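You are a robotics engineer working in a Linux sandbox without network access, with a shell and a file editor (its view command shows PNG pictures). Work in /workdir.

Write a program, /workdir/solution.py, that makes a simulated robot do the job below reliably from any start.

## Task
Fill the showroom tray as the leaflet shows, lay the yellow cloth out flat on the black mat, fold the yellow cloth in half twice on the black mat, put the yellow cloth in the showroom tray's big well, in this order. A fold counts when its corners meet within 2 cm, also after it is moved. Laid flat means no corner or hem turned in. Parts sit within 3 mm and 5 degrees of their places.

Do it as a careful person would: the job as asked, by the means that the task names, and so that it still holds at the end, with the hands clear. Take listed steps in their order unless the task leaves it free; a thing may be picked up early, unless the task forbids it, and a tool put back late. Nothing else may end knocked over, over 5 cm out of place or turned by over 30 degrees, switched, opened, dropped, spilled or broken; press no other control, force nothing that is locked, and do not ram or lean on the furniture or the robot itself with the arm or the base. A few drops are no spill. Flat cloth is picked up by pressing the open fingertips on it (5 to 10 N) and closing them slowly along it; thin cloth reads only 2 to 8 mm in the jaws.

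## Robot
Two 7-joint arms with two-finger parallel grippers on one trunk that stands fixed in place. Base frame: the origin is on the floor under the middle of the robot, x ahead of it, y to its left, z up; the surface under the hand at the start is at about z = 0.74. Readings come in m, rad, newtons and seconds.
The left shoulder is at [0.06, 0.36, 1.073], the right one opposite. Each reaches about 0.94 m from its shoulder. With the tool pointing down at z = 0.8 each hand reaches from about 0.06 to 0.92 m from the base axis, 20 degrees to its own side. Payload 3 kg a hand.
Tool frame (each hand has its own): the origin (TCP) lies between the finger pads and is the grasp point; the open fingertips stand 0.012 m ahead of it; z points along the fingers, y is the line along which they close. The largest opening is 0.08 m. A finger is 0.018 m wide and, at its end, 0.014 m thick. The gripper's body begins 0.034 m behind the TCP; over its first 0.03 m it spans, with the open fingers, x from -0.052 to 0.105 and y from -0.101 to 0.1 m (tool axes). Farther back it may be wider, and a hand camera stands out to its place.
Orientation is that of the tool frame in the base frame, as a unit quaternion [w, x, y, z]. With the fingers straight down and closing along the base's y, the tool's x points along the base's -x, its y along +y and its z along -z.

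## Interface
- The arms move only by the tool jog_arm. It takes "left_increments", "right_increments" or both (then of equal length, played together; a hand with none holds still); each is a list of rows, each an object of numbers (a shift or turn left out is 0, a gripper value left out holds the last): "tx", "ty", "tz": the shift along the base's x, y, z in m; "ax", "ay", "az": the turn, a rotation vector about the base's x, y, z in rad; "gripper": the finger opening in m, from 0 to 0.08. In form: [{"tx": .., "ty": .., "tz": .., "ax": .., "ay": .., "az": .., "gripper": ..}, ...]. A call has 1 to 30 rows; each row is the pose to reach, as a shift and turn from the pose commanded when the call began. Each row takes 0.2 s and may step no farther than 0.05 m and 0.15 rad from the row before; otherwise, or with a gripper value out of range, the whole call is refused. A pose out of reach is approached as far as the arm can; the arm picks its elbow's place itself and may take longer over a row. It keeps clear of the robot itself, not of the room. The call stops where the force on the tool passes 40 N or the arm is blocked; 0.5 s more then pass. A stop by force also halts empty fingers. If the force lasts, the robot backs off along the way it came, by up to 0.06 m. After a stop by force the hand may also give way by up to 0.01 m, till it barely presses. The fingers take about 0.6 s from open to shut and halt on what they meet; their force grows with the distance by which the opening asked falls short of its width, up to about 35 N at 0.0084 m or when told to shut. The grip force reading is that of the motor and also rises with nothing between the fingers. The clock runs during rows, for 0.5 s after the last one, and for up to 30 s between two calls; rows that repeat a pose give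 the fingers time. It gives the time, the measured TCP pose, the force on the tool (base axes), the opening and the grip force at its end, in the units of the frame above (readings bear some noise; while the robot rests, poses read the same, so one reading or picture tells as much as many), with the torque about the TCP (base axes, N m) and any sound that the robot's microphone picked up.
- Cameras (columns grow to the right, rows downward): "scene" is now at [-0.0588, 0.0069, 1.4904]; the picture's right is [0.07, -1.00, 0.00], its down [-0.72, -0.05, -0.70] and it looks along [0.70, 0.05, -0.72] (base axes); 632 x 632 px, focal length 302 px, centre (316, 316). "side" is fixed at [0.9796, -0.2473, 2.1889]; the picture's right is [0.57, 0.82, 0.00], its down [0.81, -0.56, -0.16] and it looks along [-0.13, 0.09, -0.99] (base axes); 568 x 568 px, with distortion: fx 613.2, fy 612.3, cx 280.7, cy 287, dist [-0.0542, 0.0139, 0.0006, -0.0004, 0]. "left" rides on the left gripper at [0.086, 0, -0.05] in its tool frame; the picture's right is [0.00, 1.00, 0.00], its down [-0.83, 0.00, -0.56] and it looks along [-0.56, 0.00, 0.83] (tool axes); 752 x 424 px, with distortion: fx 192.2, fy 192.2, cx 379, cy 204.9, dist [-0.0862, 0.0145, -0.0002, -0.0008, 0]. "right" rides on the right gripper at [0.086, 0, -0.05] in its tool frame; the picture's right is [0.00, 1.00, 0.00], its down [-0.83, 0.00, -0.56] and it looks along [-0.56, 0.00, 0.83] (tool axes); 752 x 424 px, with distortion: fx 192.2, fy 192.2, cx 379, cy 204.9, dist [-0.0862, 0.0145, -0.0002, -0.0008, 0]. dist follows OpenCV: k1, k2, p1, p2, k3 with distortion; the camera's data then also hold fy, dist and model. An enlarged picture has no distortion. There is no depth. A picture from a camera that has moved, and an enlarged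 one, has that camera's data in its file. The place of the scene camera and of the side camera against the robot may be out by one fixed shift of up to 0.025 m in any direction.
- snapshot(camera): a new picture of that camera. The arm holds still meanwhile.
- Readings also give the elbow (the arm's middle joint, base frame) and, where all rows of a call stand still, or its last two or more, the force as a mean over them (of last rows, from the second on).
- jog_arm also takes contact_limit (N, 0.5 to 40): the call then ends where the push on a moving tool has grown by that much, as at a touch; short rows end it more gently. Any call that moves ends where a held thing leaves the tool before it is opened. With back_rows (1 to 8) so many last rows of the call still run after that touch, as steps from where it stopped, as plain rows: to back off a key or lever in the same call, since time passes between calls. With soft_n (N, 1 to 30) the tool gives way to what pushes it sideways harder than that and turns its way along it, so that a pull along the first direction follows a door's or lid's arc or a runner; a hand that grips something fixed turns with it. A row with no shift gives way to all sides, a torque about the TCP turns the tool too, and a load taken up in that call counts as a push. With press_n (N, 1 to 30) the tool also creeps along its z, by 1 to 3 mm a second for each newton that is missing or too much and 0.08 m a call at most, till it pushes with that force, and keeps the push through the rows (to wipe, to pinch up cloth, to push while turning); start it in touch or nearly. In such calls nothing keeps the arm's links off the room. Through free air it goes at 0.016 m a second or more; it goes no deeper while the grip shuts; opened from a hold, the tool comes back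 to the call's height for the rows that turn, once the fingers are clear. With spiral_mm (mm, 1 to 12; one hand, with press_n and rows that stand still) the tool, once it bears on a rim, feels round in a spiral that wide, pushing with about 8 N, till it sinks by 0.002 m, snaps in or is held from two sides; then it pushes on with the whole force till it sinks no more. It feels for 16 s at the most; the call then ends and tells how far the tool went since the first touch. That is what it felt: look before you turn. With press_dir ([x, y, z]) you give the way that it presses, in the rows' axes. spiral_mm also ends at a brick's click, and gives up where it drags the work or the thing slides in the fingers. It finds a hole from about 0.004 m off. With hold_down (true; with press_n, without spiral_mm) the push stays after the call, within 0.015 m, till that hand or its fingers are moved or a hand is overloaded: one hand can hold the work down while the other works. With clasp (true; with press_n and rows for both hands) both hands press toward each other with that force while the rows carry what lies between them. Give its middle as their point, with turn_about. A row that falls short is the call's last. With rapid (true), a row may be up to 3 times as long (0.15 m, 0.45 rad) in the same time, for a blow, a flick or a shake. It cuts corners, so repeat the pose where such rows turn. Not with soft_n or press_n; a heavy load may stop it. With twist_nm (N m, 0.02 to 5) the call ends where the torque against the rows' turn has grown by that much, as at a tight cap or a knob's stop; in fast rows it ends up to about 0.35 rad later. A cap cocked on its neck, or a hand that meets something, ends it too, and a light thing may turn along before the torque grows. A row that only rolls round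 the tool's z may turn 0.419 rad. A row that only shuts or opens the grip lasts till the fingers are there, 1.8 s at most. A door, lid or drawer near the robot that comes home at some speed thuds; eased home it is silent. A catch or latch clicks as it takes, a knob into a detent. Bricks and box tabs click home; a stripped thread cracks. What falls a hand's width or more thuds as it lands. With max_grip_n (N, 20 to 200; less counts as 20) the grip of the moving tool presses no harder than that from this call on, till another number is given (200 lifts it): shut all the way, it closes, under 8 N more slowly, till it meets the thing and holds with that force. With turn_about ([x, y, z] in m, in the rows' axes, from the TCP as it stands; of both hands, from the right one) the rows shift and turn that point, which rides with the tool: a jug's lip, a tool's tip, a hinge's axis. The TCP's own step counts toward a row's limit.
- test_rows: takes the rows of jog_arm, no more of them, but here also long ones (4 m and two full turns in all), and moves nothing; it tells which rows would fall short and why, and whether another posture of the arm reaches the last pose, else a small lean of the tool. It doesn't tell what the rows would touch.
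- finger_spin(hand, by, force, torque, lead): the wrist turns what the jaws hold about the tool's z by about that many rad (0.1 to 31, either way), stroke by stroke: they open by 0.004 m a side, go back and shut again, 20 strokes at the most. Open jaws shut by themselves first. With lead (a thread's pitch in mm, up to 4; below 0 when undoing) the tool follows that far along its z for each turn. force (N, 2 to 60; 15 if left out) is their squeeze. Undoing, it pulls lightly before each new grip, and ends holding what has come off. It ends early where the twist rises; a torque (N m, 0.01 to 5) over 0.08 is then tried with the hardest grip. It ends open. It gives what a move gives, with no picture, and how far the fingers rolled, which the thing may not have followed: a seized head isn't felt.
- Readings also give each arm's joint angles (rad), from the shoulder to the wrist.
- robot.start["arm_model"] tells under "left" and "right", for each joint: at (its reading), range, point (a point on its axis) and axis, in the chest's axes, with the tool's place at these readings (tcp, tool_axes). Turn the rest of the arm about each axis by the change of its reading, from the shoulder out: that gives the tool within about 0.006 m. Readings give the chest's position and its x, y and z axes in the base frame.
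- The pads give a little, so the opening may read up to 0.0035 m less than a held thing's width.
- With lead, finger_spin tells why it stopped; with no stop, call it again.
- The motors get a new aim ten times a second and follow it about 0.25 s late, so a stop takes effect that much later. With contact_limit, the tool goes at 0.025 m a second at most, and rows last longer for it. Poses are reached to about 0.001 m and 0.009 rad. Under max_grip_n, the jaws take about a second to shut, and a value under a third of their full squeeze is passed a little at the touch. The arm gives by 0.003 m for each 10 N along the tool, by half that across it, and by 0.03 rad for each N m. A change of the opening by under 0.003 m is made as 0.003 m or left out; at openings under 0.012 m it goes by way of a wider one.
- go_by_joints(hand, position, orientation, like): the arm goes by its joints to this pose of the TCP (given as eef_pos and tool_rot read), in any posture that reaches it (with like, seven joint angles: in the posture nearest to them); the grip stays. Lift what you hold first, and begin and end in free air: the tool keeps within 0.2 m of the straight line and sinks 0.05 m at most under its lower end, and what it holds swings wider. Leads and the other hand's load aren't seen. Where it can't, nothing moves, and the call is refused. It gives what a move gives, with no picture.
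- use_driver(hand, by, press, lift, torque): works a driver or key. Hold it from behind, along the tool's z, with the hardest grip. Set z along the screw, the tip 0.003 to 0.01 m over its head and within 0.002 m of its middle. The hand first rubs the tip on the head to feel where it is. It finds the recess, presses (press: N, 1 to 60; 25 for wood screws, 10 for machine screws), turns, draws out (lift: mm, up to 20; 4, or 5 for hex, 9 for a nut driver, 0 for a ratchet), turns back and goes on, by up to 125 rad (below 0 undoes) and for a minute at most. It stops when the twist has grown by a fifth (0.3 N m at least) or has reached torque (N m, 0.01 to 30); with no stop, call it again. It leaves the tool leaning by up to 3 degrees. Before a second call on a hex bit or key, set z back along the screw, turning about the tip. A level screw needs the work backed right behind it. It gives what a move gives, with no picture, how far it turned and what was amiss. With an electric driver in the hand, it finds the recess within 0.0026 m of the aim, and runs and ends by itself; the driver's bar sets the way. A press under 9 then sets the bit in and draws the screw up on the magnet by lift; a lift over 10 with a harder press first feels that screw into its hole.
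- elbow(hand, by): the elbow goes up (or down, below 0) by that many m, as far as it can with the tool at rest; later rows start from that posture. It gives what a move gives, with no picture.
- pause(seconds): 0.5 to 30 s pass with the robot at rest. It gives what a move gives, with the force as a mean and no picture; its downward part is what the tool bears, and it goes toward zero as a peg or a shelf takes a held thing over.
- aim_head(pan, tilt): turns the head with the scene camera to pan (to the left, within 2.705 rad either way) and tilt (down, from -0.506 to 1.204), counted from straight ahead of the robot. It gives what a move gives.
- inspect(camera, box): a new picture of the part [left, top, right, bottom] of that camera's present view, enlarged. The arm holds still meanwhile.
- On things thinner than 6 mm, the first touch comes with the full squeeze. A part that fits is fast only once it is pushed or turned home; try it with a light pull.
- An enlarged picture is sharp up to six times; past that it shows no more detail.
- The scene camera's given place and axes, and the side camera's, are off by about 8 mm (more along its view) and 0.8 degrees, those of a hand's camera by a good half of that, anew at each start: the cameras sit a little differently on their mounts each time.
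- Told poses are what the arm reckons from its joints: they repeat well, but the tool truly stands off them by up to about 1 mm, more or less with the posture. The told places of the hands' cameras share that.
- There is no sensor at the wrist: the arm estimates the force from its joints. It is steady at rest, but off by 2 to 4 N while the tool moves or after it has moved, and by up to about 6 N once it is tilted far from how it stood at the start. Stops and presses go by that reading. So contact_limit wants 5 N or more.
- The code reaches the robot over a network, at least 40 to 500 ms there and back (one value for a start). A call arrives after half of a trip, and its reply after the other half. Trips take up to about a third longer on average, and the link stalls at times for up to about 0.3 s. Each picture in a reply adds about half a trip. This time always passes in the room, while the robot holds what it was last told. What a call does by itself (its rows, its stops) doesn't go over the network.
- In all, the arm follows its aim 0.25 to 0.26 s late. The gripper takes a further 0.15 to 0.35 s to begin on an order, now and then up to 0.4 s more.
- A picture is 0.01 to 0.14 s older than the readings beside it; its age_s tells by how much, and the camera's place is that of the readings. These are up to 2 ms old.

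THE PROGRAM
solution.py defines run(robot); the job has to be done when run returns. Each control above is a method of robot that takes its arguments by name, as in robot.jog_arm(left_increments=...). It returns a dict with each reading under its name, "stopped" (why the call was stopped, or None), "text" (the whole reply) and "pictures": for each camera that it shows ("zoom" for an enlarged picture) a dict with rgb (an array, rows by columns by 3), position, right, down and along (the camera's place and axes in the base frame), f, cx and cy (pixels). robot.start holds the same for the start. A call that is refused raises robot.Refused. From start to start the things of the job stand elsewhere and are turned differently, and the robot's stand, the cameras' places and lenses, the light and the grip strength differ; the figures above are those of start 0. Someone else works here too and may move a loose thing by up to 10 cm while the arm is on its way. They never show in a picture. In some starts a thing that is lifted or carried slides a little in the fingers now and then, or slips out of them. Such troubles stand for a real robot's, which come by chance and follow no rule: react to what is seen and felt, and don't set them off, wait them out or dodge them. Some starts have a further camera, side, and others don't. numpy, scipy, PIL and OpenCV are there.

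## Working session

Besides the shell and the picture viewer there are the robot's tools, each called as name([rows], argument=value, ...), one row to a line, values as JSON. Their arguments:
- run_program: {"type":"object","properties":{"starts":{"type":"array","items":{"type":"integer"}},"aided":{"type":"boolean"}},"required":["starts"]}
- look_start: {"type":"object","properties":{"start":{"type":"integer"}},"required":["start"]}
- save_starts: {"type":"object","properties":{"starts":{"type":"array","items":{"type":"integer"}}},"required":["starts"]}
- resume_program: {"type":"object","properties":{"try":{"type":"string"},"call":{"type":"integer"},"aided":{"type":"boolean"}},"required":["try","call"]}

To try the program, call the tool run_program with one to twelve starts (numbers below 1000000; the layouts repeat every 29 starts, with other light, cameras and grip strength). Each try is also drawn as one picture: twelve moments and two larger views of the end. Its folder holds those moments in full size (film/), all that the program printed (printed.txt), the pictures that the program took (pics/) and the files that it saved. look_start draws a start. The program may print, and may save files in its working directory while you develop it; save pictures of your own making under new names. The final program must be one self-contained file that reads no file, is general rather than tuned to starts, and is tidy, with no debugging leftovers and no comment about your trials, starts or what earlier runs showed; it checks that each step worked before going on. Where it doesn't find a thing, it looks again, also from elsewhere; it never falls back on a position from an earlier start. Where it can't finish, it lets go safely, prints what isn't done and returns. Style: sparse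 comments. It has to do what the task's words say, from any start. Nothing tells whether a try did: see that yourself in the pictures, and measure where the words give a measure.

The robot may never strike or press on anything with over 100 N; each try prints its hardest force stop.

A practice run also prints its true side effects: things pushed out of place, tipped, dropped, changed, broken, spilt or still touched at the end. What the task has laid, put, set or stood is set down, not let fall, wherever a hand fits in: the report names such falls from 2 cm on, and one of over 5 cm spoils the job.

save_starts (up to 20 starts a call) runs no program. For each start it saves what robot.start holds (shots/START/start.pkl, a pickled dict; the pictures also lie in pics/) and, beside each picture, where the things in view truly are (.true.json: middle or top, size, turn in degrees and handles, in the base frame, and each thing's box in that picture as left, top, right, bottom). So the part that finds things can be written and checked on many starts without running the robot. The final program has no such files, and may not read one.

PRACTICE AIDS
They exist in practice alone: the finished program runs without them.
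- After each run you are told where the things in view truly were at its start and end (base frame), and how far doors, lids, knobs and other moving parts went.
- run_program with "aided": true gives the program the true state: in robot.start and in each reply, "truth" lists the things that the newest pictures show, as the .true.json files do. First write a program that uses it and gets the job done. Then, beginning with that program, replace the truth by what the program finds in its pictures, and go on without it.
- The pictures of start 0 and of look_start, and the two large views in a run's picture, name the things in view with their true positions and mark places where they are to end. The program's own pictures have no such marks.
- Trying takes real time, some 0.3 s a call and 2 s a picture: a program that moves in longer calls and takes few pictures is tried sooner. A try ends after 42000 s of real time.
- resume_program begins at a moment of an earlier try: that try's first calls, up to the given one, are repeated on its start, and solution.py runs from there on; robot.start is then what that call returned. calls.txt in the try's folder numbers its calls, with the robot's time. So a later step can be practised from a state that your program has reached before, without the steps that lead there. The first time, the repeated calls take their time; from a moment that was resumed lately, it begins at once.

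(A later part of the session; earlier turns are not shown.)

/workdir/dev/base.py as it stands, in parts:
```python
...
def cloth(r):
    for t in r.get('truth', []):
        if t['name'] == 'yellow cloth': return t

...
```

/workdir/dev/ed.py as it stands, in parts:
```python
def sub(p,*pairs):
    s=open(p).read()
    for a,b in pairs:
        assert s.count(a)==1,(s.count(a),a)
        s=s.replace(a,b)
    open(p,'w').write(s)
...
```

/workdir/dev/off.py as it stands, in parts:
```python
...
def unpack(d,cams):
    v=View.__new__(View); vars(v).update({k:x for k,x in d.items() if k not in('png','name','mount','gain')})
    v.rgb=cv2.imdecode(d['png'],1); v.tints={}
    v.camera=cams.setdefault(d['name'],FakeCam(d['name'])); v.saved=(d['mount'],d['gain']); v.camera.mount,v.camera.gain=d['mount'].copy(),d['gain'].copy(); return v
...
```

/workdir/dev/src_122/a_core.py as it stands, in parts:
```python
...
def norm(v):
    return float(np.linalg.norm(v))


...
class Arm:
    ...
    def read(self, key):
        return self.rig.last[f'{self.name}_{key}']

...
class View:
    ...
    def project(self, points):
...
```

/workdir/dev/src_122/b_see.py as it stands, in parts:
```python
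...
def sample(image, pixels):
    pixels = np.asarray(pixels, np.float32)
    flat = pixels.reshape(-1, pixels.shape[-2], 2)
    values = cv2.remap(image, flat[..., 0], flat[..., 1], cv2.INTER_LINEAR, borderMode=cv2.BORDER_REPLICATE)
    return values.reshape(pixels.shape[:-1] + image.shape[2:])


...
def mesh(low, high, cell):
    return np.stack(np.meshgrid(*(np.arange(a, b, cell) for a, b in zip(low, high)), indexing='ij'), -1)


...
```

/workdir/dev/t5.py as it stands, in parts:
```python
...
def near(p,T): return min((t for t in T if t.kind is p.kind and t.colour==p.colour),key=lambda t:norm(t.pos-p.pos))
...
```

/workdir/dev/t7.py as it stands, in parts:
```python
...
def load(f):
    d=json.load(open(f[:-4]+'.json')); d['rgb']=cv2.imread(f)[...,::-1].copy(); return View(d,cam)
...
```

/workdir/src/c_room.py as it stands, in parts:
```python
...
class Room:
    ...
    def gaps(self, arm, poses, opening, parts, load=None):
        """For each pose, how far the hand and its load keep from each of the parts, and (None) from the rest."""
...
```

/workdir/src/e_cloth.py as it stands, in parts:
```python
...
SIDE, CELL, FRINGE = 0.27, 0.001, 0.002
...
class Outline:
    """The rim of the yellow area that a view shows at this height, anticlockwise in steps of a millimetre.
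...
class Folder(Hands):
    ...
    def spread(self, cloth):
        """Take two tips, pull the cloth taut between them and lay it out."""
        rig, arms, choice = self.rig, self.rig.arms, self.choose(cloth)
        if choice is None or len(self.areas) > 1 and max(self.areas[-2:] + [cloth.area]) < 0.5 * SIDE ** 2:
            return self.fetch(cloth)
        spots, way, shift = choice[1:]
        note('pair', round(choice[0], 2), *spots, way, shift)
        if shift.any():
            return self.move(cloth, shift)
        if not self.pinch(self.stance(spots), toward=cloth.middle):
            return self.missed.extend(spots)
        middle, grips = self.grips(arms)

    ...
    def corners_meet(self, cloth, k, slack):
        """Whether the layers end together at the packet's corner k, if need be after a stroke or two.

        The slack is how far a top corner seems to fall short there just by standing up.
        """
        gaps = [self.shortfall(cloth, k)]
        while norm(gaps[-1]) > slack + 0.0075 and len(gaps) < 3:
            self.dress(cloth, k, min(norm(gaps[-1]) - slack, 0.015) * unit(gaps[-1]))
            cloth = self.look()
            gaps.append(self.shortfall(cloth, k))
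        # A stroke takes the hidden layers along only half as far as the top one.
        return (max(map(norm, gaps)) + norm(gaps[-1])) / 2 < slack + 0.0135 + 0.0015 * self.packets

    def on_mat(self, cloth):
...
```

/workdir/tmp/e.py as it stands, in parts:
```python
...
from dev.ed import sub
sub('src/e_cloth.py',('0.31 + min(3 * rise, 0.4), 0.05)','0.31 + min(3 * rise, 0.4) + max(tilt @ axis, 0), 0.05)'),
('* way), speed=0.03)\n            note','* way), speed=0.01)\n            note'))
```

```bash
cd /workdir; python3 dev/chain.py 105 | head -50; cat dev/final.py; cat dev/ed.py
```

```text
647 Counter({'spread': 581, 'fetch': 54, 'lost': 12})
spread after None 0-36 49 mean 58 P>=55 0.63 [38.4 50.  58.  65.  81.2]
spread after None 36-43 3 mean 59 P>=55 0.67 [50, 57, 69]
spread after None 43-50 2 mean 58 P>=55 0.50 [48, 69]
spread after fetch 0-36 17 mean 44 P>=55 0.18 [28, 32, 34, 36, 38, 38, 39, 41, 43, 46, 49, 50, 50, 53, 55, 58, 59]
spread after fetch 36-43 23 mean 53 P>=55 0.43 [31, 34, 34, 38, 43, 44, 45, 45, 47, 47, 48, 50, 51, 55, 57, 57, 62, 63, 66, 69, 69, 73, 90]
spread after fetch 43-50 8 mean 49 P>=55 0.38 [28, 37, 44, 49, 52, 55, 59, 65]
spread after fetch 50-56 1 mean 47 P>=55 0.00 [47]
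spread after fetch 62-70 1 mean 47 P>=55 0.00 [47]
spread after fetch 70-80 1 mean 49 P>=55 0.00 [49]
spread after spread 0-36 37 mean 41 P>=55 0.19 [23.8 27.  37.  48.  73.4]
spread after spread 36-43 25 mean 45 P>=55 0.28 [22, 24, 28, 28, 31, 33, 33, 33, 35, 36, 37, 37, 40, 42, 46, 46, 48, 53, 56, 62, 66, 68, 72, 73, 79]
spread after spread 43-50 28 mean 55 P>=55 0.50 [37.   46.25 53.5  65.25 75.65]
spread after spread 50-56 34 mean 61 P>=55 0.68 [37.65 48.75 63.   69.5  83.4 ]
spread after spread 56-62 35 mean 63 P>=55 0.69 [42.7 53.  66.  73.  79. ]
spread after spread 62-70 43 mean 68 P>=55 0.84 [42.8 66.  71.  76.  80. ]
spread after spread 70-80 45 mean 72 P>=55 1.00 [62.6 70.  73.  75.  79. ]
spread after spread 80-95 117 mean 80 P>=55 1.00 [73.  75.  79.  82.  88.4]
spread after lost 0-36 9 mean 38 P>=55 0.11 [28, 30, 35, 35, 37, 38, 40, 46, 55]
spread after lost 50-56 1 mean 71 P>=55 1.00 [71]
spread after lost 62-70 1 mean 87 P>=55 1.00 [87]
fetch after fetch 0-36 1 mean 39 P>=55 0.00 [39]
fetch after spread 0-36 25 mean 39 P>=55 0.04 [28, 28, 28, 29, 31, 31, 34, 35, 36, 36, 36, 38, 38, 39, 39, 39, 39, 40, 41, 46, 47, 48, 49, 49, 63]
fetch after spread 36-43 9 mean 35 P>=55 0.00 [27, 30, 31, 31, 34, 35, 35, 44, 45]
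fetch after spread 43-50 14 mean 38 P>=55 0.07 [25, 30, 31, 36, 36, 38, 38, 38, 38, 39, 40, 41, 41, 58]
fetch after spread 50-56 2 mean 38 P>=55 0.00 [36, 41]
fetch after spread 80-95 1 mean 50 P>=55 0.00 [50]
fetch after lost 36-43 1 mean 40 P>=55 0.00 [40]
106_start179 94 [0.0062, 0.0019] 1259   carry failed stopped in row 5 (left hand): the held thing left the tool; the commanded pose is now the measured one 0.0 0.0019
113_start193 94 [0.0028, 0.0022] 1498   carry failed None 0.0 0.0022
113_start193 90 [0.0071, 0.0077] 2086   carry failed stopped in row 3 (left hand): the force on the tool changed by as much as was asked; the commanded pose now lies on the row's line
120_start207 86 [0.0081, 0.002] 1450   carry failed stopped in row 4 (left hand): the force on the tool changed by as much as was asked; the commanded pose now lies on the row's line
121_start216 32 [0.0026, 0.0022] 654   carry failed stopped in row 16 (left hand): the force on the tool changed by as much as was asked; the commanded pose now lies on the row's line
121_start234 39 [0.0021] 2388   carry failed stopped in row 4 (left hand): the force on the tool changed by as much as was asked; the commanded pose now lies on the row's line
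121_start236 28 [0.0045, 0.0019] 3910   carry failed stopped in row 8 (left hand): the held thing left the tool; the commanded pose is now the measured one 0.0 0.0019
121_start242 85 [0.0018, 0.0018] 2580   carry failed stopped in row 10 (left hand): the arm was blocked (arm near the other arm); the commanded pose is now the measured one 0.0018 0.0
125_start239 36 [0.0018, 0.0046] 661   carry failed stopped in row 13 (right hand): the held thing left the tool; the commanded pose is now the measured one 0.0018 0.0
125_start244 53 [0.0018, 0.0017] 830   carry failed stopped in row 16 (right hand): the force on the tool changed by as much as was asked; the commanded pose now lies on the row's lin
125_start247 41 [0.0019, 0.0038] 1001   carry failed stopped in row 8 (right hand): the force on the tool changed by as much as was asked; the commanded pose now lies on the row's lin
125_start250 52 [0.0018, 0.0086] 1909   carry failed stopped in row 7 (right hand): the held thing left the tool; the commanded pose is now the measured one 0.0018 0.0
"""Build the final solution.py from src, without the practice notes."""
import glob, re, py_compile
text = ''.join(open(f).read() for f in sorted(glob.glob('/workdir/src/*.py')))
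lines = [l for l in text.split('\n') if not re.match(r"\s*note\('", l)]
open('/workdir/solution.py', 'w').write('\n'.join(lines))
py_compile.compile('/workdir/solution.py', doraise=True)
print(len(lines), 'lines')
def sub(p,*pairs):
    s=open(p).read()
    for a,b in pairs:
        assert s.count(a)==1,(s.count(a),a)
        s=s.replace(a,b)
    open(p,'w').write(s)
def cut(p,a,b,new):
    s=open(p).read(); i=s.index(a); j=s.index(b,i); open(p,'w').write(s[:i]+new+s[j:])
```

```bash
cd /workdir; python3 - <<'E'
import sys; sys.path.insert(0,'dev')
from ed import sub
sub('src/e_cloth.py',
("""        if choice is None or len(self.areas) > 1 and max(self.areas[-2:] + [cloth.area]) < 0.5 * SIDE ** 2:
""","""        heaped = max(self.areas[-2:] + [cloth.area]) < (0.43 if len(self.areas) < 5 else 0.5) * SIDE ** 2
        if choice is None or heaped and len(self.areas) > 1:
"""),
("""        return (max(map(norm, gaps)) + norm(gaps[-1])) / 2 < slack + 0.0135 + 0.0015 * self.packets
""","""        gain = min(max(map(norm, gaps)) - norm(gaps[-1]), 0.015 * (len(gaps) - 1))
        return norm(gaps[-1]) + gain / 2 < slack + 0.0135 + 0.0015 * self.packets
"""))
E
cat dev/tipdata.py; cat dev/off.py; ls -la dev/tips.pkl
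```

```text
exec(open('/workdir/dev/off.py').read())
import re
out=pickle.load(open('/workdir/dev/tips.pkl','rb')) if os.path.exists('/workdir/dev/tips.pkl') else {}
for f in sorted(glob.glob('/workdir/runs/*/views.pkl')):
    run=f.split('/')[-2]
    if int(run.split('_')[0])<80 or run in out or not os.path.exists(f.replace('views.pkl','log.txt')): continue
    looks={}
    for l in open(f.replace('views.pkl','log.txt')):
        m=re.match(r'(\d+) LOOK f(\d) (\d+)% at \[ *(-?\d+) +(-?\d+)\]',l)
        if m and m.group(2)=='0' and int(m.group(3))<80: looks[int(m.group(1))]=np.array([int(m.group(4)),int(m.group(5))])/1000
    out[run]={}
    if not looks: continue
    try: V=pickle.load(open(f,'rb'))
    except Exception as e: print(run,e); continue
    for tag,d in V:
        t=int(tag.split('@')[1])
        if tag.startswith('view_of') and t in looks: out[run][t]=(looks[t],d)
print(len(out),sum(map(len,out.values())))
pickle.dump(out,open('/workdir/dev/tips.pkl','wb'))
d=[v for r in out.values() for v in r.values()][-1][1]; print(d.keys()); print([t for t in d.get('things',d.get('truth')) if 'cloth' in t['name']])
import json,glob,sys,pickle,os,time
sys.path.insert(0,'/workdir')
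for _f in sorted(glob.glob('/workdir/src/*.py')): exec(compile(open(_f).read(),_f,'exec'))
from dev.mont import mont
from dev.truth import things as true_things
np.set_printoptions(precision=4,suppress=True,linewidth=170)
class FakeCam:
    def __init__(s,name): s.name=name; s.mount=np.zeros(6); s.gain=np.ones(3); s.arm=None if name=='scene' else name
def unpack(d,cams):
    v=View.__new__(View); vars(v).update({k:x for k,x in d.items() if k not in('png','name','mount','gain')})
    v.rgb=cv2.imdecode(d['png'],1); v.tints={}
    v.camera=cams.setdefault(d['name'],FakeCam(d['name'])); v.saved=(d['mount'],d['gain']); v.camera.mount,v.camera.gain=d['mount'].copy(),d['gain'].copy(); return v
def views_of(run):
    cams={}
    return [(t,unpack(d,cams)) for t,d in pickle.load(open(f'/workdir/runs/{run}/views.pkl','rb'))],cams
def draw(v,things,crop=None):
    im=v.rgb[...,::-1].copy(); S=16
    for t in things:
        for pts in [e[0] for e in t.kind.edges]+t.kind.bodies[1:]:
            h=cv2.convexHull((v.project(t.world(pts))*S).astype(np.int32)); cv2.polylines(im,[h],True,(0,255,255),1,cv2.LINE_AA,4)
    c=cv2.findContours(hand_mask(v),0,1)[0]; cv2.drawContours(im,c,-1,(255,0,255),1)
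    return im
KINDS={'pack':PACK,'head':WATCH,'charger':CHARGER,'bottle':BOTTLE}
def truth_parts(ts):
    out=[]
    for t in ts:
        k=KINDS.get(t['name'].split()[-1])
        if k:
            p=np.array(t['centre']); 
            if t.get('tilt',0)==0 and abs(p[2]-0.74-k.half[2])<0.0011: p[2]=0.74+k.half[2]
            out.append(Thing(k,{CHARGER:'blue',BOTTLE:'sky'}.get(k,t['name'].split()[0]),p,math.radians(t['yaw'])))
    return out
-rw-r--r-- 1 agent agent 388611901 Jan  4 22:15 dev/tips.pkl
```

```bash
cd /workdir; cat > dev/tipan.py <<'E'
exec(open('/workdir/dev/off.py').read())
D=pickle.load(open('/workdir/dev/tips.pkl','rb'))
out={}
for run,looks in D.items():
    for t,(mid,d) in looks.items():
        v=unpack(d,{})
        c=Outline(v,0.747,mid)
        th=[x for x in d.get('things',[]) if 'cloth' in x['name']]
        if not c.found or not th: continue
        grid=mesh(c.middle-0.22,c.middle+0.22,0.001)
        top=sample(v.rgb,v.project(np.dstack([grid,np.full(grid.shape[:2],0.747)])))
        out[run,t]=dict(points=c.points,area=c.area,middle=c.middle,tips=[tuple(x) for x in c.tips],truth=th[0],top=cv2.imencode('.jpg',top.astype(np.uint8),[1,95])[1])
pickle.dump(out,open('/workdir/dev/tips2.pkl','wb'))
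print(len(out)); print(th[0])
E
time python3 dev/tipan.py; grep -h -m12 -E "LOOK|pair|taut" runs/125_start244/log.txt | cut -c1-260
```

```text
922
{'name': 'yellow cloth', 'centre': [0.575, 0.164, 0.729], 'corners': [[0.698, 0.3, 0.744], [0.501, 0.292, 0.661], [0.501, 0.028, 0.686], [0.693, 0.033, 0.751]], 'top_z': 0.753, 'own_corners': [[0.698, 0.3, 0.744], [0.501, 0.292, 0.661], [0.504, 0.027, 0.663], [0.693, 0.033, 0.751]], 'lies_open': 0.7}
655 LOOK f0 32% at [762 214] sides [ 53 214  88 210] diag [207 238] dent 10 bulge 46 short 118 flaws [] | open 0.27 gaps [ 87 107 129  88 194  52] top 0.792
655   pair 5.56 [0.7552 0.3073] [0.75   0.1193] -1.0 [-0.015  -0.0371]
688 LOOK f0 33% at [748 192] sides [117 189 104 181] diag [158 261] dent 12 bulge 31 short 119 flaws [] | open 0.29 gaps [ 87 120 114 119 207  60] top 0.789
688   pair 5.82 [0.7492 0.3015] [0.7294 0.0916] 1.0 [-0. -0.]
716   taut 0.286 0.096 0.28
742 LOOK f0 39% at [788  44] sides [ 68 334 171 226] diag [346 246] dent 29 bulge 32 short 104 flaws [] | open 0.36 gaps [161 227 177 179 340  55] top 0.776
742   pair 1.58 [0.7419 0.0921] [ 0.7985 -0.087 ] -1.0 [-0.  0.]
768   taut 0.2 0.184 0.39
795 LOOK f0 53% at [738  48] sides [ 94 254 215 234] diag [262 298] dent 39 bulge 25 short 97 flaws [] | open 0.49 gaps [171 232 167 176 232  68] top 0.768
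795   pair 2.79 [0.6392 0.0923] [ 0.776  -0.0552] -1.0 [-0.  0.]
862 LOOK f0 23% at [651 166] sides [170  65 134 117] diag [189 160] dent 5 bulge 24 short 111 flaws [] | open 0.22 gaps [153  48  63 157 105  36] top 0.791
862   pair 4.19 [0.5709 0.179 ] [0.7046 0.1339] -1.0 [ 0.0399 -0.1237]
real	1m21.827s
user	1m13.203s
sys	0m8.617s
```

```bash
cd /workdir; cat > dev/tipan2.py <<'E'
import pickle,re,numpy as np,collections,itertools,cv2
D=pickle.load(open('/workdir/dev/tips2.pkl','rb'))
norm=np.linalg.norm
T=[]
for run in sorted({r for r,t in D}):
    if int(run.split('_')[0])<100: continue
    cur=None
    for l in open(f'/workdir/runs/{run}/log.txt'):
        if 'LOOK' in l and '%' in l:
            a=int(re.search(r'(\d+)%',l).group(1))
            if cur and 'w' in cur and (run,cur['t']) in D and not cur.get('lost'): T.append(dict(cur,b=a,next=int(l.split()[0])))
            cur=dict(run=run,t=int(l.split()[0]),a=a)
        elif cur and ' pair ' in l:
            v=[float(x) for x in re.findall(r'-?\d+\.?\d*',l.split('pair')[1])]; cur.update(merit=v[0],spots=np.array(v[1:5]).reshape(2,2),way=v[5])
        elif cur and 'taut' in l: cur['w'],cur['len'],cur['ha']=map(float,l.split()[2:5])
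        elif cur and 'carry failed' in l: cur['lost']=1
def kind(t):
    oc=np.array(D[t['run'],t['t']]['truth']['own_corners'])[:,:2]
    d=norm(t['spots'][:,None]-oc[None],axis=-1); k=d.argmin(1); near=d.min(1)<0.06
    return ('none','one')[int(near.any())] if not near.all() else 'same' if k[0]==k[1] else 'adj' if (k[0]-k[1])%2 else 'diag'
def avail(t):
    d=D[t['run'],t['t']]; oc=np.array(d['truth']['own_corners'])[:,:2]
    on=[min(norm(tp[0]-c) for tp in d['tips'])<0.018 for c in oc]
    return sum(on), any(on[k] and on[k-1] and norm(oc[k]-oc[k-1])>0.12 for k in range(4))
if __name__=='__main__':
  print(len(T))
  for lo,hi in ((0,36),(36,50),(50,62),(62,80)):
    S=[t for t in T if lo<=t['a']<hi]
    print('area',lo,hi,len(S),'corners on tips',collections.Counter(avail(t)[0] for t in S),'adj avail',sum(avail(t)[1] for t in S))
    for k in ('none','one','diag','adj','same'):
        b=[t['b'] for t in S if kind(t)==k]
        if b: print('   ',k,len(b),'mean %.0f'%np.mean(b),np.percentile(b,[10,25,50,75,90]),'adj avail',sum(avail(t)[1] for t in S if kind(t)==k))
  for lo,hi in ((0,.12),(.12,.16),(.16,.2),(.2,.24),(.24,.27),(.27,.3),(.3,.4)):
    S=[t for t in T if t['a']<62 and lo<=t['w']<hi]; b=[t['b'] for t in S]
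    if b: print('taut',lo,hi,len(b),'mean %.0f'%np.mean(b),np.percentile(b,[10,25,50,75,90]))
E
python3 dev/tipan2.py
```

```text
437
area 0 36 121 corners on tips Counter({np.int64(2): 56, np.int64(3): 33, np.int64(1): 16, np.int64(4): 13, np.int64(0): 3}) adj avail 78
    none 8 mean 32 [22.7  25.25 26.5  38.75 45.2 ] adj avail 0
    one 19 mean 47 [30.8 34.  48.  53.5 63. ] adj avail 11
    diag 56 mean 51 [35.5  39.75 50.5  58.5  68.5 ] adj avail 36
    adj 38 mean 51 [29.7  34.75 51.5  59.   76.5 ] adj avail 31
area 36 50 119 corners on tips Counter({np.int64(2): 55, np.int64(3): 42, np.int64(4): 12, np.int64(1): 10}) adj avail 79
    none 3 mean 56 [48.6 52.5 59.  61.5 63. ] adj avail 2
    one 16 mean 53 [34.   38.25 53.   66.5  69.5 ] adj avail 9
    diag 32 mean 47 [37.   41.75 46.   49.25 57.9 ] adj avail 20
    adj 68 mean 54 [33.   40.75 54.   67.25 73.  ] adj avail 48
area 50 62 87 corners on tips Counter({np.int64(3): 45, np.int64(2): 27, np.int64(1): 8, np.int64(4): 7}) adj avail 72
    one 5 mean 52 [42.2 44.  53.  56.  62. ] adj avail 2
    diag 11 mean 54 [40. 47. 49. 66. 67.] adj avail 8
    adj 71 mean 65 [46.  56.5 68.  75.  79. ] adj avail 62
area 62 80 110 corners on tips Counter({np.int64(3): 53, np.int64(2): 44, np.int64(1): 8, np.int64(4): 5}) adj avail 95
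    one 2 mean 66 [63.5  64.25 65.5  66.75 67.5 ] adj avail 2
    diag 10 mean 50 [41.9 45.5 49.5 50.  54.5] adj avail 7
    adj 98 mean 73 [65.   70.25 74.   77.   80.  ] adj avail 86
taut 0 0.12 19 mean 46 [30.  31.5 48.  55.5 65.2]
taut 0.12 0.16 50 mean 48 [27.9 35.5 53.5 59.  62.1]
taut 0.16 0.2 72 mean 56 [34.  44.  59.  69.  74.9]
taut 0.2 0.24 82 mean 62 [38.2 48.  68.5 75.  79.9]
taut 0.24 0.27 37 mean 53 [37.  46.  50.  62.  71.8]
taut 0.27 0.3 34 mean 49 [36.3  40.25 49.   56.75 63.8 ]
taut 0.3 0.4 33 mean 48 [37.  42.  48.  53.  57.8]
```

```bash
cd /workdir; cat > /tmp/a3.py <<'E'
__name__='x'
exec(open('/workdir/dev/tipan2.py').read())
S=[t for t in T if t['a']<62 and kind(t)=='adj']
S.sort(key=lambda t:t['b'])
for t in S[:70]: print(t['run'],t['t'],t['a'],'->',t['b'],'w',t['w'],'span %.3f'%norm(t['spots'][0]-t['spots'][1]),'len',t['len'],'ha',t['ha'],'way',t['way'])
print(np.corrcoef([t['ha'] for t in T if t['a']<62],[t['b'] for t in T if t['a']<62])[0,1])
def pic(run,t,spots=None):
    if (run,t) not in D: return np.zeros((300,300,3),np.uint8)
    d=D[run,t]; im=cv2.imdecode(d['top'],1)[...,::-1].copy()
    px=lambda p:tuple(int(x) for x in ((np.array(p[:2])-d['middle']+0.22)*1000)[::-1])
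    for k,c in enumerate(d['truth']['own_corners']): cv2.putText(im,str(k),px(c),0,0.8,(0,0,255),2); cv2.circle(im,px(c),3,(0,0,255),-1)
    if spots is not None:
        for s in spots: cv2.circle(im,px(s),6,(255,0,0),2)
    return cv2.resize(im,(300,300),interpolation=cv2.INTER_AREA)
rows=[np.hstack([pic(t['run'],t['t'],t['spots']),pic(t['run'],t['next'])]) for t in S if t['a']>=38][:18]
cv2.imwrite('/tmp/bad_adj.png',np.vstack([np.hstack(rows[i:i+3]) for i in range(0,18,3)]))
print([(t['run'],t['t'],t['w']) for t in S if t['a']>=38][:18])
E
python3 /tmp/a3.py
```

```text
101_start178 1179 26 -> 24 w 0.189 span 0.176 len 0.072 ha 0.16 way -1.0
125_start244 982 37 -> 24 w 0.204 span 0.220 len 0.052 ha 0.13 way -1.0
101_start180 1571 33 -> 27 w 0.098 span 0.121 len 0.12 ha 0.17 way -1.0
120_start207 1761 38 -> 28 w 0.18 span 0.190 len 0.128 ha 0.19 way -1.0
121_start214 1045 38 -> 28 w 0.324 span 0.189 len 0.196 ha 0.22 way -1.0
125_start244 1099 46 -> 28 w 0.13 span 0.147 len 0.084 ha 0.21 way -1.0
101_start178 1234 24 -> 29 w 0.127 span 0.143 len 0.128 ha 0.22 way -1.0
113_start193 556 31 -> 29 w 0.142 span 0.124 len 0.116 ha 0.21 way -1.0
101_start178 2240 30 -> 30 w 0.189 span 0.181 len 0.096 ha 0.17 way -1.0
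113_start188 1838 31 -> 30 w 0.182 span 0.154 len 0.112 ha 0.27 way 1.0
120_start204 754 36 -> 31 w 0.351 span 0.191 len 0.22 ha 0.22 way -1.0
125_start250 682 38 -> 31 w 0.12 span 0.125 len 0.136 ha 0.22 way -1.0
125_start250 969 30 -> 32 w 0.251 span 0.205 len 0.076 ha 0.22 way -1.0
113_start190 1798 30 -> 33 w 0.191 span 0.150 len 0.124 ha 0.26 way -1.0
119_start199 779 37 -> 33 w 0.126 span 0.132 len 0.18 ha 0.24 way -1.0
121_start242 858 43 -> 33 w 0.211 span 0.209 len 0.124 ha 0.26 way -1.0
119_start201 1015 28 -> 34 w 0.195 span 0.151 len 0.108 ha 0.26 way -1.0
121_start234 1574 57 -> 34 w 0.121 span 0.119 len 0.164 ha 0.29 way -1.0
121_start242 916 33 -> 34 w 0.278 span 0.239 len 0.08 ha 0.21 way -1.0
121_start242 1237 37 -> 35 w 0.187 span 0.182 len 0.188 ha 0.27 way -1.0
125_start244 2789 41 -> 36 w 0.168 span 0.180 len 0.184 ha 0.27 way -1.0
101_start180 1670 43 -> 37 w 0.23 span 0.206 len 0.084 ha 0.22 way -1.0
119_start199 630 52 -> 37 w 0.142 span 0.158 len 0.172 ha 0.26 way -1.0
120_start205 969 44 -> 37 w 0.129 span 0.147 len 0.164 ha 0.29 way -1.0
120_start207 1938 45 -> 37 w 0.173 span 0.184 len 0.156 ha 0.23 way -1.0
121_start214 838 44 -> 37 w 0.243 span 0.207 len 0.12 ha 0.29 way -1.0
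125_start235 854 33 -> 37 w 0.33 span 0.243 len 0.112 ha 0.28 way 1.0
101_start176 2225 48 -> 38 w 0.198 span 0.210 len 0.16 ha 0.29 way -1.0
121_start214 941 31 -> 38 w 0.236 span 0.217 len 0.128 ha 0.28 way -1.0
121_start218 748 36 -> 38 w 0.193 span 0.189 len 0.176 ha 0.31 way -1.0
121_start234 2570 55 -> 38 w 0.189 span 0.207 len 0.136 ha 0.25 way -1.0
120_start213 971 45 -> 40 w 0.214 span 0.185 len 0.156 ha 0.32 way -1.0
101_start175 803 39 -> 41 w 0.206 span 0.190 len 0.188 ha 0.34 way -1.0
101_start175 644 43 -> 42 w 0.223 span 0.203 len 0.148 ha 0.31 way -1.0
101_start178 3196 39 -> 42 w 0.164 span 0.144 len 0.168 ha 0.31 way -1.0
121_start242 1140 59 -> 42 w 0.158 span 0.168 len 0.16 ha 0.37 way -1.0
121_start242 797 56 -> 43 w 0.274 span 0.201 len 0.136 ha 0.38 way -1.0
113_start191 761 49 -> 44 w 0.19 span 0.195 len 0.18 ha 0.35 way -1.0
120_start204 561 57 -> 44 w 0.204 span 0.204 len 0.172 ha 0.37 way -1.0
121_start214 763 33 -> 44 w 0.215 span 0.210 len 0.132 ha 0.36 way 1.0
121_start236 2512 44 -> 44 w 0.168 span 0.187 len 0.132 ha 0.35 way -1.0
121_start236 3090 49 -> 44 w 0.176 span 0.181 len 0.152 ha 0.38 way -1.0
113_start193 654 28 -> 45 w 0.145 span 0.167 len 0.192 ha 0.3 way -1.0
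120_start205 694 58 -> 45 w 0.164 span 0.161 len 0.172 ha 0.43 way -1.0
120_start213 913 33 -> 45 w 0.28 span 0.218 len 0.124 ha 0.37 way 1.0
101_start178 3261 42 -> 46 w 0.22 span 0.212 len 0.16 ha 0.29 way 1.0
125_start247 724 52 -> 46 w 0.182 span 0.199 len 0.192 ha 0.38 way -1.0
125_start250 819 41 -> 47 w 0.21 span 0.193 len 0.144 ha 0.39 way -1.0
125_start250 883 47 -> 47 w 0.244 span 0.178 len 0.164 ha 0.44 way -1.0
101_start176 1379 31 -> 48 w 0.267 span 0.257 len 0.168 ha 0.41 way -1.0
101_start177 1159 51 -> 48 w 0.349 span 0.217 len 0.164 ha 0.47 way -1.0
101_start180 1404 46 -> 48 w 0.352 span 0.226 len 0.136 ha 0.38 way -1.0
113_start191 853 51 -> 48 w 0.202 span 0.191 len 0.196 ha 0.37 way 1.0
119_start199 560 48 -> 48 w 0.209 span 0.186 len 0.168 ha 0.38 way -1.0
120_start205 1592 33 -> 48 w 0.088 span 0.108 len 0.24 ha 0.43 way -1.0
121_start236 3159 44 -> 48 w 0.186 span 0.202 len 0.196 ha 0.43 way -1.0
121_start236 3264 39 -> 48 w 0.102 span 0.116 len 0.224 ha 0.51 way 1.0
119_start197 614 38 -> 50 w 0.113 span 0.110 len 0.216 ha 0.47 way -1.0
120_start207 2212 31 -> 50 w 0.221 span 0.207 len 0.136 ha 0.36 way -1.0
121_start221 727 46 -> 50 w 0.257 span 0.213 len 0.14 ha 0.38 way -1.0
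125_start247 1159 28 -> 50 w 0.286 span 0.185 len 0.152 ha 0.42 way -1.0
113_start190 1297 55 -> 51 w 0.142 span 0.144 len 0.18 ha 0.4 way -1.0
120_start204 624 44 -> 51 w 0.207 span 0.212 len 0.176 ha 0.46 way 1.0
121_start220 584 50 -> 51 w 0.176 span 0.197 len 0.192 ha 0.42 way -1.0
121_start236 810 56 -> 51 w 0.183 span 0.194 len 0.196 ha 0.42 way -1.0
106_start186 764 59 -> 52 w 0.126 span 0.135 len 0.208 ha 0.44 way -1.0
113_start189 512 33 -> 53 w 0.137 span 0.145 len 0.232 ha 0.47 way -1.0
125_start244 742 39 -> 53 w 0.2 span 0.188 len 0.184 ha 0.39 way -1.0
106_start187 959 59 -> 54 w 0.144 span 0.165 len 0.232 ha 0.46 way -1.0
106_start187 1081 56 -> 54 w 0.128 span 0.147 len 0.24 ha 0.5 way -1.0
0.9466251530139346
[('120_start207', 1761, 0.18), ('121_start214', 1045, 0.324), ('125_start244', 1099, 0.13), ('125_start250', 682, 0.12), ('121_start242', 858, 0.211), ('121_start234', 1574, 0.121), ('125_start244', 2789, 0.168), ('101_start180', 1670, 0.23), ('119_start199', 630, 0.142), ('120_start205', 969, 0.129), ('120_start207', 1938, 0.173), ('121_start214', 838, 0.243), ('101_start176', 2225, 0.198), ('121_start234', 2570, 0.189), ('120_start213', 971, 0.214), ('101_start175', 803, 0.206), ('101_start175', 644, 0.223), ('101_start178', 3196, 0.164)]
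```

View /tmp/bad_adj.png

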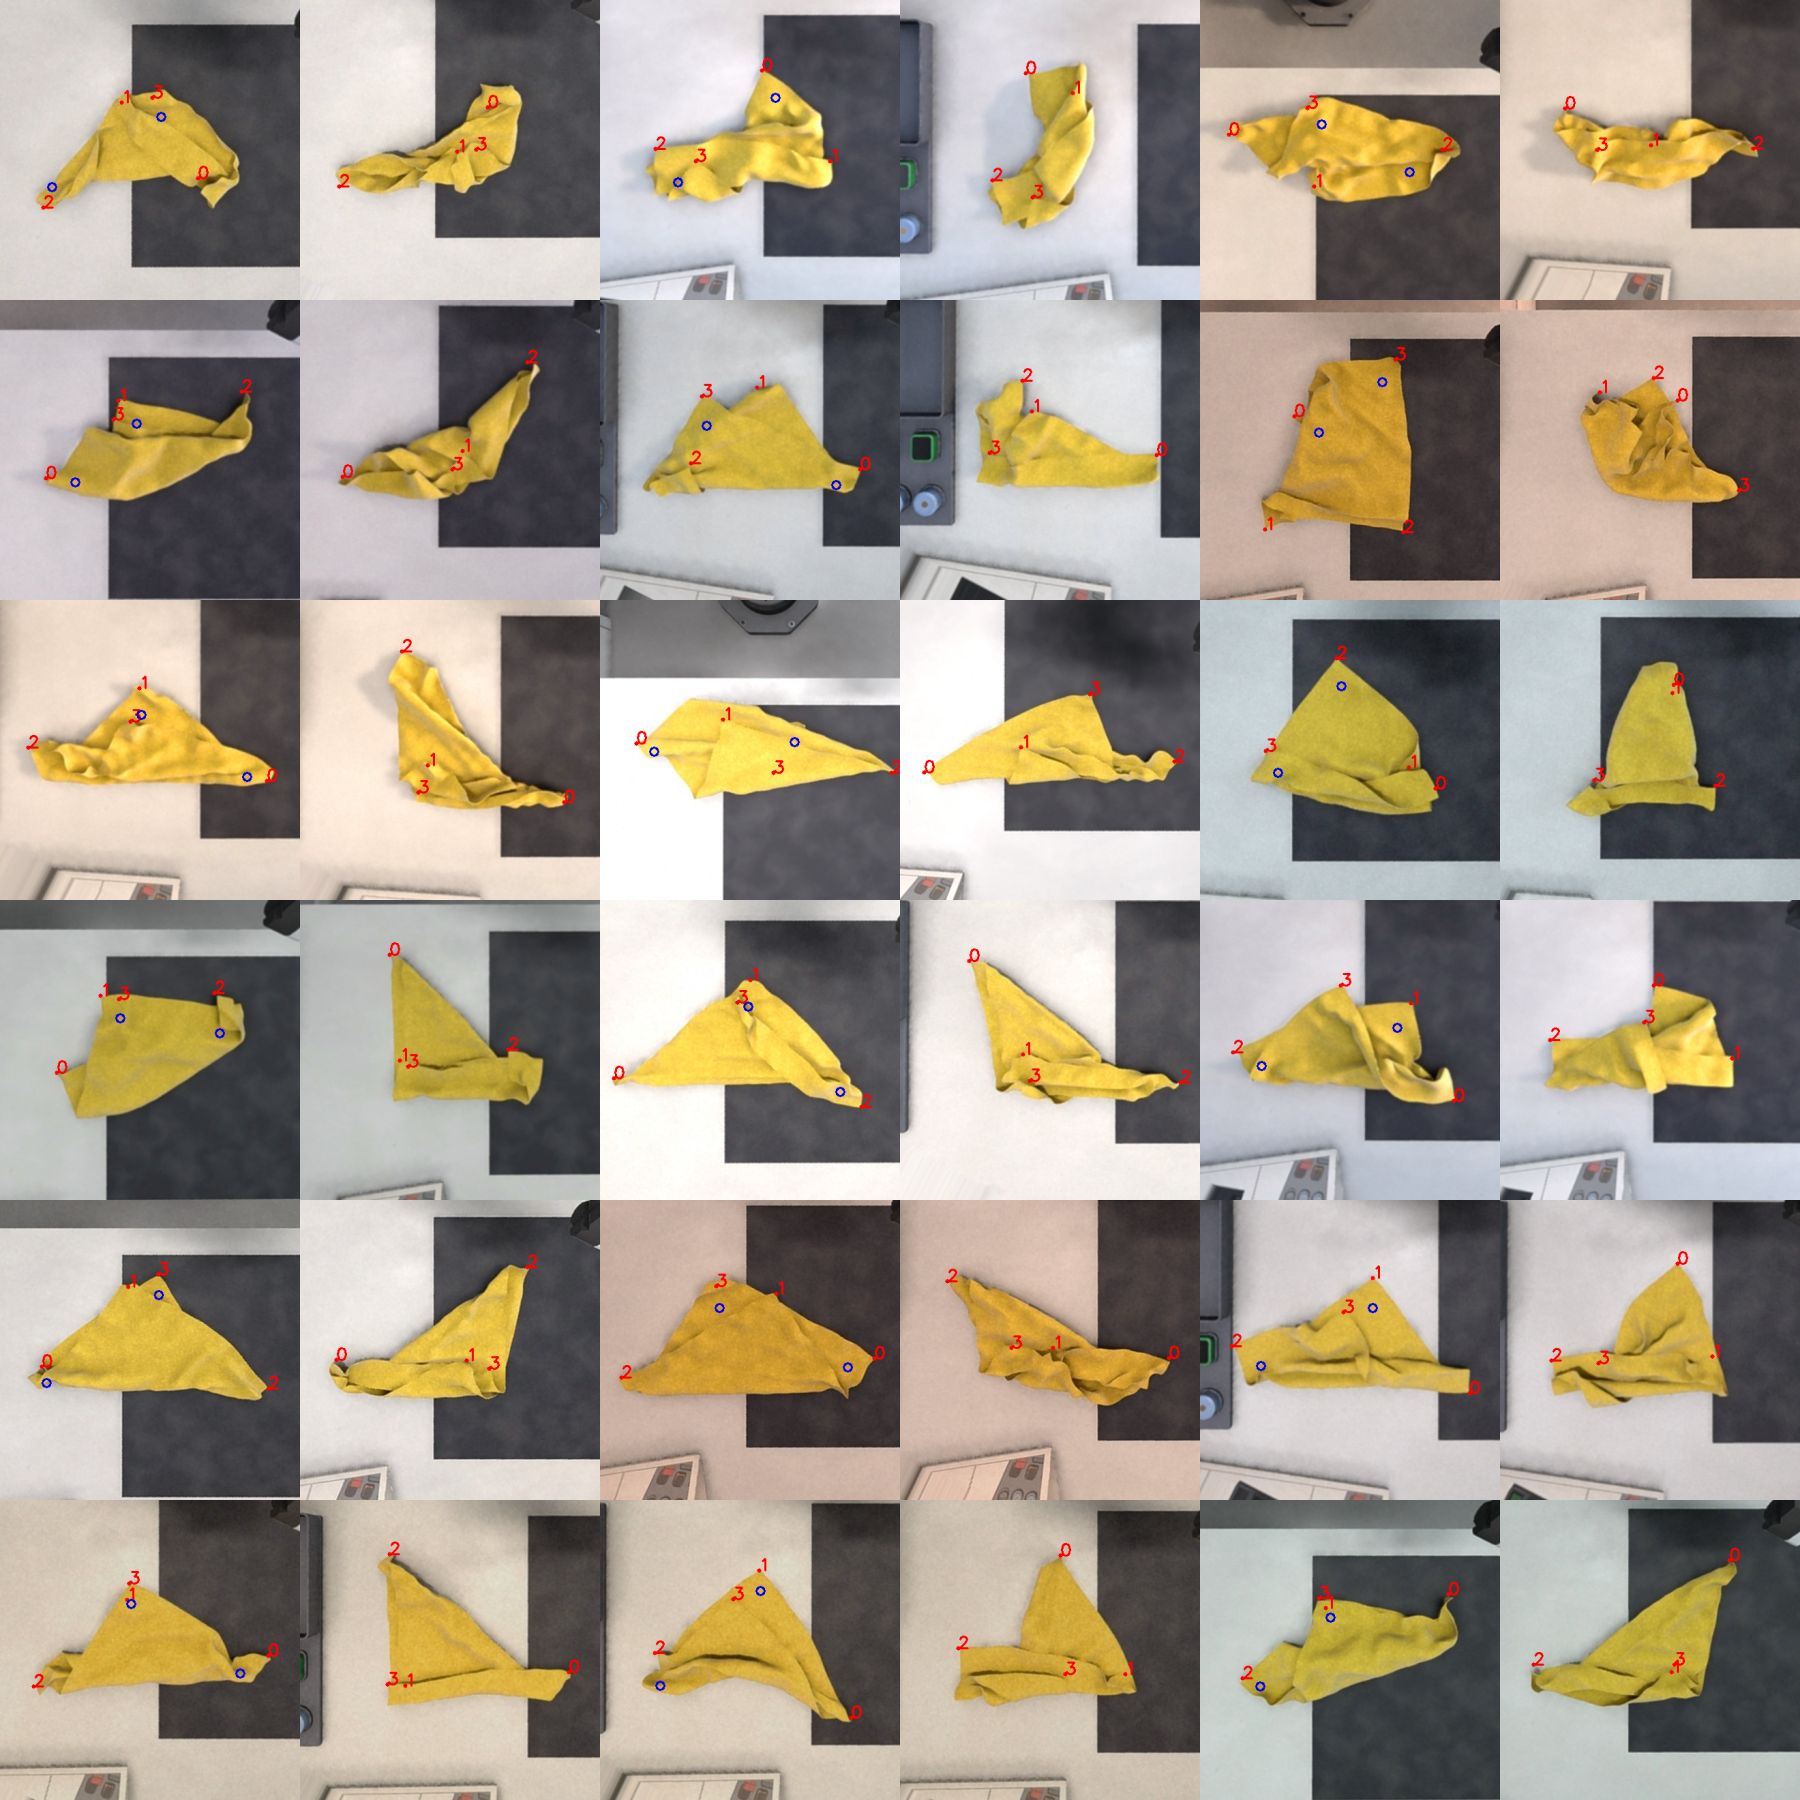

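```bash
cd /workdir; python3 - <<'E'
import sys; sys.path.insert(0,'dev')
from ed import sub
sub('dev/tipan2.py',("        elif cur and 'carry failed' in l","""        elif cur and 'pinched' in l: cur.setdefault('pw',[]).append([float(x) for x in l.split('|')[0].split('pinched')[1].split()])
        elif cur and 'landed' in l: cur.setdefault('land',[]).append(l.strip()[:150])
        elif cur and 'carry failed' in l"""))
E
cat > /tmp/a4.py <<'E'
__name__='x'
exec(open('/workdir/dev/tipan2.py').read())
R=[]
for t in T:
    d=D[t['run'],t['t']]; oc=np.array(d['truth']['own_corners'])[:,:2]
    im=cv2.imdecode(d['top'],1)
    dark=(im.astype(int).sum(-1)<270)&(np.abs(im[...,0].astype(int)-im[...,2])<40)
    dark=cv2.morphologyEx(dark.astype(np.uint8),cv2.MORPH_OPEN,np.ones((15,15),np.uint8))
    n,lab,st,_=cv2.connectedComponentsWithStats(dark)
    if n<2: continue
    x,y,w,h,_=st[1+st[1:,4].argmax()]
    for k in (0,1):
        if norm(oc[k]-oc[k+2])<0.06:
            for i,s in enumerate(t['spots']):
                if max(norm(s-oc[k]),norm(s-oc[k+2]))<0.065:
                    p=(s-d['middle']+0.22)*1000
                    inside=min(p[1]-x,p[0]-y if y>0 else 99,y+h-p[0])
                    nx=D.get((t['run'],t['next'])); g=norm(np.subtract(*np.array(nx['truth']['own_corners'])[[k,k+2],:2])) if nx else 0.3
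                    R.append((round(g,3),t,i,inside,norm(oc[k]-oc[k+2])))
R.sort(key=lambda r:r[3])
for g,t,i,inside,g0 in R: print(t['run'],t['t'],t['a'],'->',t['b'],'gap %.3f -> %.3f'%(g0,g),'mat %d'%inside,'hand',i,t['pw'],t['w'])
print(t['land'])
E
python3 /tmp/a4.py
```

```text
125_start247 855 37 -> 33 gap 0.043 -> 0.076 mat -178 hand 1 [[0.0023, 0.0027]] 0.223
125_start244 982 37 -> 24 gap 0.046 -> 0.039 mat -135 hand 1 [[0.002, 0.0], [0.0022]] 0.204
120_start207 967 47 -> 69 gap 0.033 -> 0.265 mat -120 hand 1 [[0.0025, 0.0017]] 0.202
121_start242 1649 47 -> 63 gap 0.059 -> 0.310 mat -112 hand 1 [[0.0022, 0.0018]] 0.193
101_start178 3422 39 -> 62 gap 0.056 -> 0.092 mat -110 hand 1 [[0.0019, 0.0], [0.0], [0.0011]] 0.253
125_start247 724 52 -> 46 gap 0.056 -> 0.148 mat -109 hand 0 [[0.0019, 0.0023]] 0.182
101_start180 1571 33 -> 27 gap 0.016 -> 0.033 mat -93 hand 0 [[0.0028, 0.0017]] 0.098
121_start218 887 56 -> 66 gap 0.049 -> 0.212 mat -87 hand 0 [[0.0017, 0.0027]] 0.181
125_start244 2789 41 -> 36 gap 0.051 -> 0.042 mat -87 hand 1 [[0.0029, 0.0023]] 0.168
101_start175 900 45 -> 86 gap 0.034 -> 0.300 mat -83 hand 1 [[0.0028, 0.0022]] 0.252
125_start247 1159 28 -> 50 gap 0.053 -> 0.062 mat -83 hand 1 [[0.0042, 0.0027]] 0.286
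101_start175 644 43 -> 42 gap 0.057 -> 0.088 mat -75 hand 0 [[0.0022, 0.0023]] 0.223
120_start205 1592 33 -> 48 gap 0.048 -> 0.190 mat -74 hand 1 [[0.0024, 0.0019]] 0.088
121_start234 1682 40 -> 79 gap 0.021 -> 0.315 mat -59 hand 1 [[0.0, 0.0018], [0.0], [0.0018]] 0.129
125_start244 2665 40 -> 55 gap 0.055 -> 0.163 mat -54 hand 0 [[0.0032, 0.002]] 0.091
106_start179 946 47 -> 76 gap 0.014 -> 0.268 mat -53 hand 1 [[0.0027, 0.0019]] 0.232
101_start175 803 39 -> 41 gap 0.024 -> 0.026 mat -41 hand 1 [[0.0036, 0.0032]] 0.206
119_start194 826 24 -> 73 gap 0.039 -> 0.349 mat -29 hand 0 [[0.0024, 0.0024]] 0.235
119_start194 826 24 -> 73 gap 0.053 -> 0.189 mat -29 hand 0 [[0.0024, 0.0024]] 0.235
120_start203 657 42 -> 72 gap 0.028 -> 0.244 mat -28 hand 1 [[0.0025, 0.0017]] 0.165
120_start202 689 50 -> 63 gap 0.038 -> 0.285 mat -26 hand 1 [[0.0022, 0.0019]] 0.215
121_start234 2726 44 -> 55 gap 0.049 -> 0.237 mat -14 hand 1 [[0.0027, 0.0024]] 0.187
113_start191 996 47 -> 59 gap 0.059 -> 0.225 mat -9 hand 1 [[0.0023, 0.0019]] 0.242
121_start221 901 47 -> 76 gap 0.012 -> 0.295 mat -1 hand 1 [[0.0025, 0.0022]] 0.204
121_start234 1523 41 -> 57 gap 0.042 -> 0.233 mat 2 hand 0 [[0.002, 0.0019]] 0.15
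121_start236 3264 39 -> 48 gap 0.057 -> 0.171 mat 7 hand 0 [[0.0019, 0.0021]] 0.102
120_start207 2048 30 -> 28 gap 0.026 -> 0.079 mat 7 hand 1 [[0.0025, 0.0022]] 0.186
101_start173 2370 50 -> 74 gap 0.059 -> 0.247 mat 11 hand 0 [[0.0021, 0.0032]] 0.2
120_start205 969 44 -> 37 gap 0.027 -> 0.015 mat 19 hand 1 [[0.003, 0.0035]] 0.129
101_start178 3196 39 -> 42 gap 0.017 -> 0.012 mat 26 hand 0 [[0.0024, 0.0], [0.0019]] 0.164
125_start244 742 39 -> 53 gap 0.055 -> 0.068 mat 29 hand 0 [[0.0018, 0.002]] 0.2
120_start207 1938 45 -> 37 gap 0.038 -> 0.040 mat 32 hand 1 [[0.0025, 0.0022]] 0.173
125_start250 682 38 -> 31 gap 0.029 -> 0.031 mat 40 hand 0 [[0.0026, 0.0018]] 0.12
113_start191 761 49 -> 44 gap 0.036 -> 0.018 mat 42 hand 0 [[0.0032, 0.0067]] 0.19
120_start207 1761 38 -> 28 gap 0.046 -> 0.028 mat 42 hand 0 [[0.002, 0.0022]] 0.18
113_start193 846 49 -> 75 gap 0.004 -> 0.298 mat 50 hand 0 [[0.0019, 0.0019]] 0.208
101_start176 2225 48 -> 38 gap 0.048 -> 0.035 mat 53 hand 0 [[0.0023, 0.002]] 0.198
101_start178 2517 34 -> 31 gap 0.053 -> 0.036 mat 53 hand 0 [[0.003, 0.0024]] 0.117
101_start174 664 45 -> 74 gap 0.057 -> 0.289 mat 54 hand 1 [[0.002, 0.002]] 0.178
125_start251 1286 39 -> 90 gap 0.051 -> 0.300 mat 61 hand 0 [[0.0027, 0.0023]] 0.184
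106_start182 619 50 -> 72 gap 0.019 -> 0.275 mat 61 hand 1 [[0.0026, 0.0017]] 0.23
101_start178 3042 29 -> 30 gap 0.023 -> 0.090 mat 63 hand 1 [[0.0027, 0.0019]] 0.095
101_start178 3042 29 -> 30 gap 0.041 -> 0.071 mat 63 hand 1 [[0.0027, 0.0019]] 0.095
113_start188 1838 31 -> 30 gap 0.044 -> 0.030 mat 69 hand 0 [[0.0031, 0.0019]] 0.182
121_start218 748 36 -> 38 gap 0.046 -> 0.057 mat 75 hand 0 [[0.0031, 0.0017]] 0.193
119_start199 779 37 -> 33 gap 0.052 -> 0.020 mat 78 hand 1 [[0.0029, 0.0029]] 0.126
101_start178 3261 42 -> 46 gap 0.012 -> 0.073 mat 88 hand 0 [[0.0024, 0.0022]] 0.22
113_start193 654 28 -> 45 gap 0.020 -> 0.180 mat 97 hand 0 [[0.0, 0.005], [0.0015]] 0.145
106_start187 900 25 -> 59 gap 0.030 -> 0.200 mat 99 hand 1 [[0.004, 0.0084]] 0.08
106_start187 900 25 -> 59 gap 0.020 -> 0.286 mat 99 hand 1 [[0.004, 0.0084]] 0.08
113_start190 1798 30 -> 33 gap 0.056 -> 0.150 mat 99 hand 0 [[0.0022, 0.0019]] 0.191
113_start191 645 31 -> 61 gap 0.057 -> 0.226 mat 99 hand 0 [[0.0019, 0.0021]] 0.141
113_start190 2338 31 -> 41 gap 0.029 -> 0.240 mat 105 hand 0 [[0.0022, 0.0019]] 0.201
113_start190 1977 50 -> 89 gap 0.013 -> 0.300 mat 107 hand 1 [[0.0015, 0.0019]] 0.239
113_start191 853 51 -> 48 gap 0.018 -> 0.038 mat 118 hand 0 [[0.0017, 0.0025]] 0.202
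113_start193 556 31 -> 29 gap 0.057 -> 0.041 mat 127 hand 0 [[0.0022, 0.0022]] 0.142
101_start178 1179 26 -> 24 gap 0.011 -> 0.112 mat 129 hand 0 [[0.0027, 0.0019]] 0.189Traceback (most recent call last):
  File "/tmp/a4.py", line 22, in <module>
    print(t['land'])
          ~^^^^^^^^
KeyError: 'land'
```

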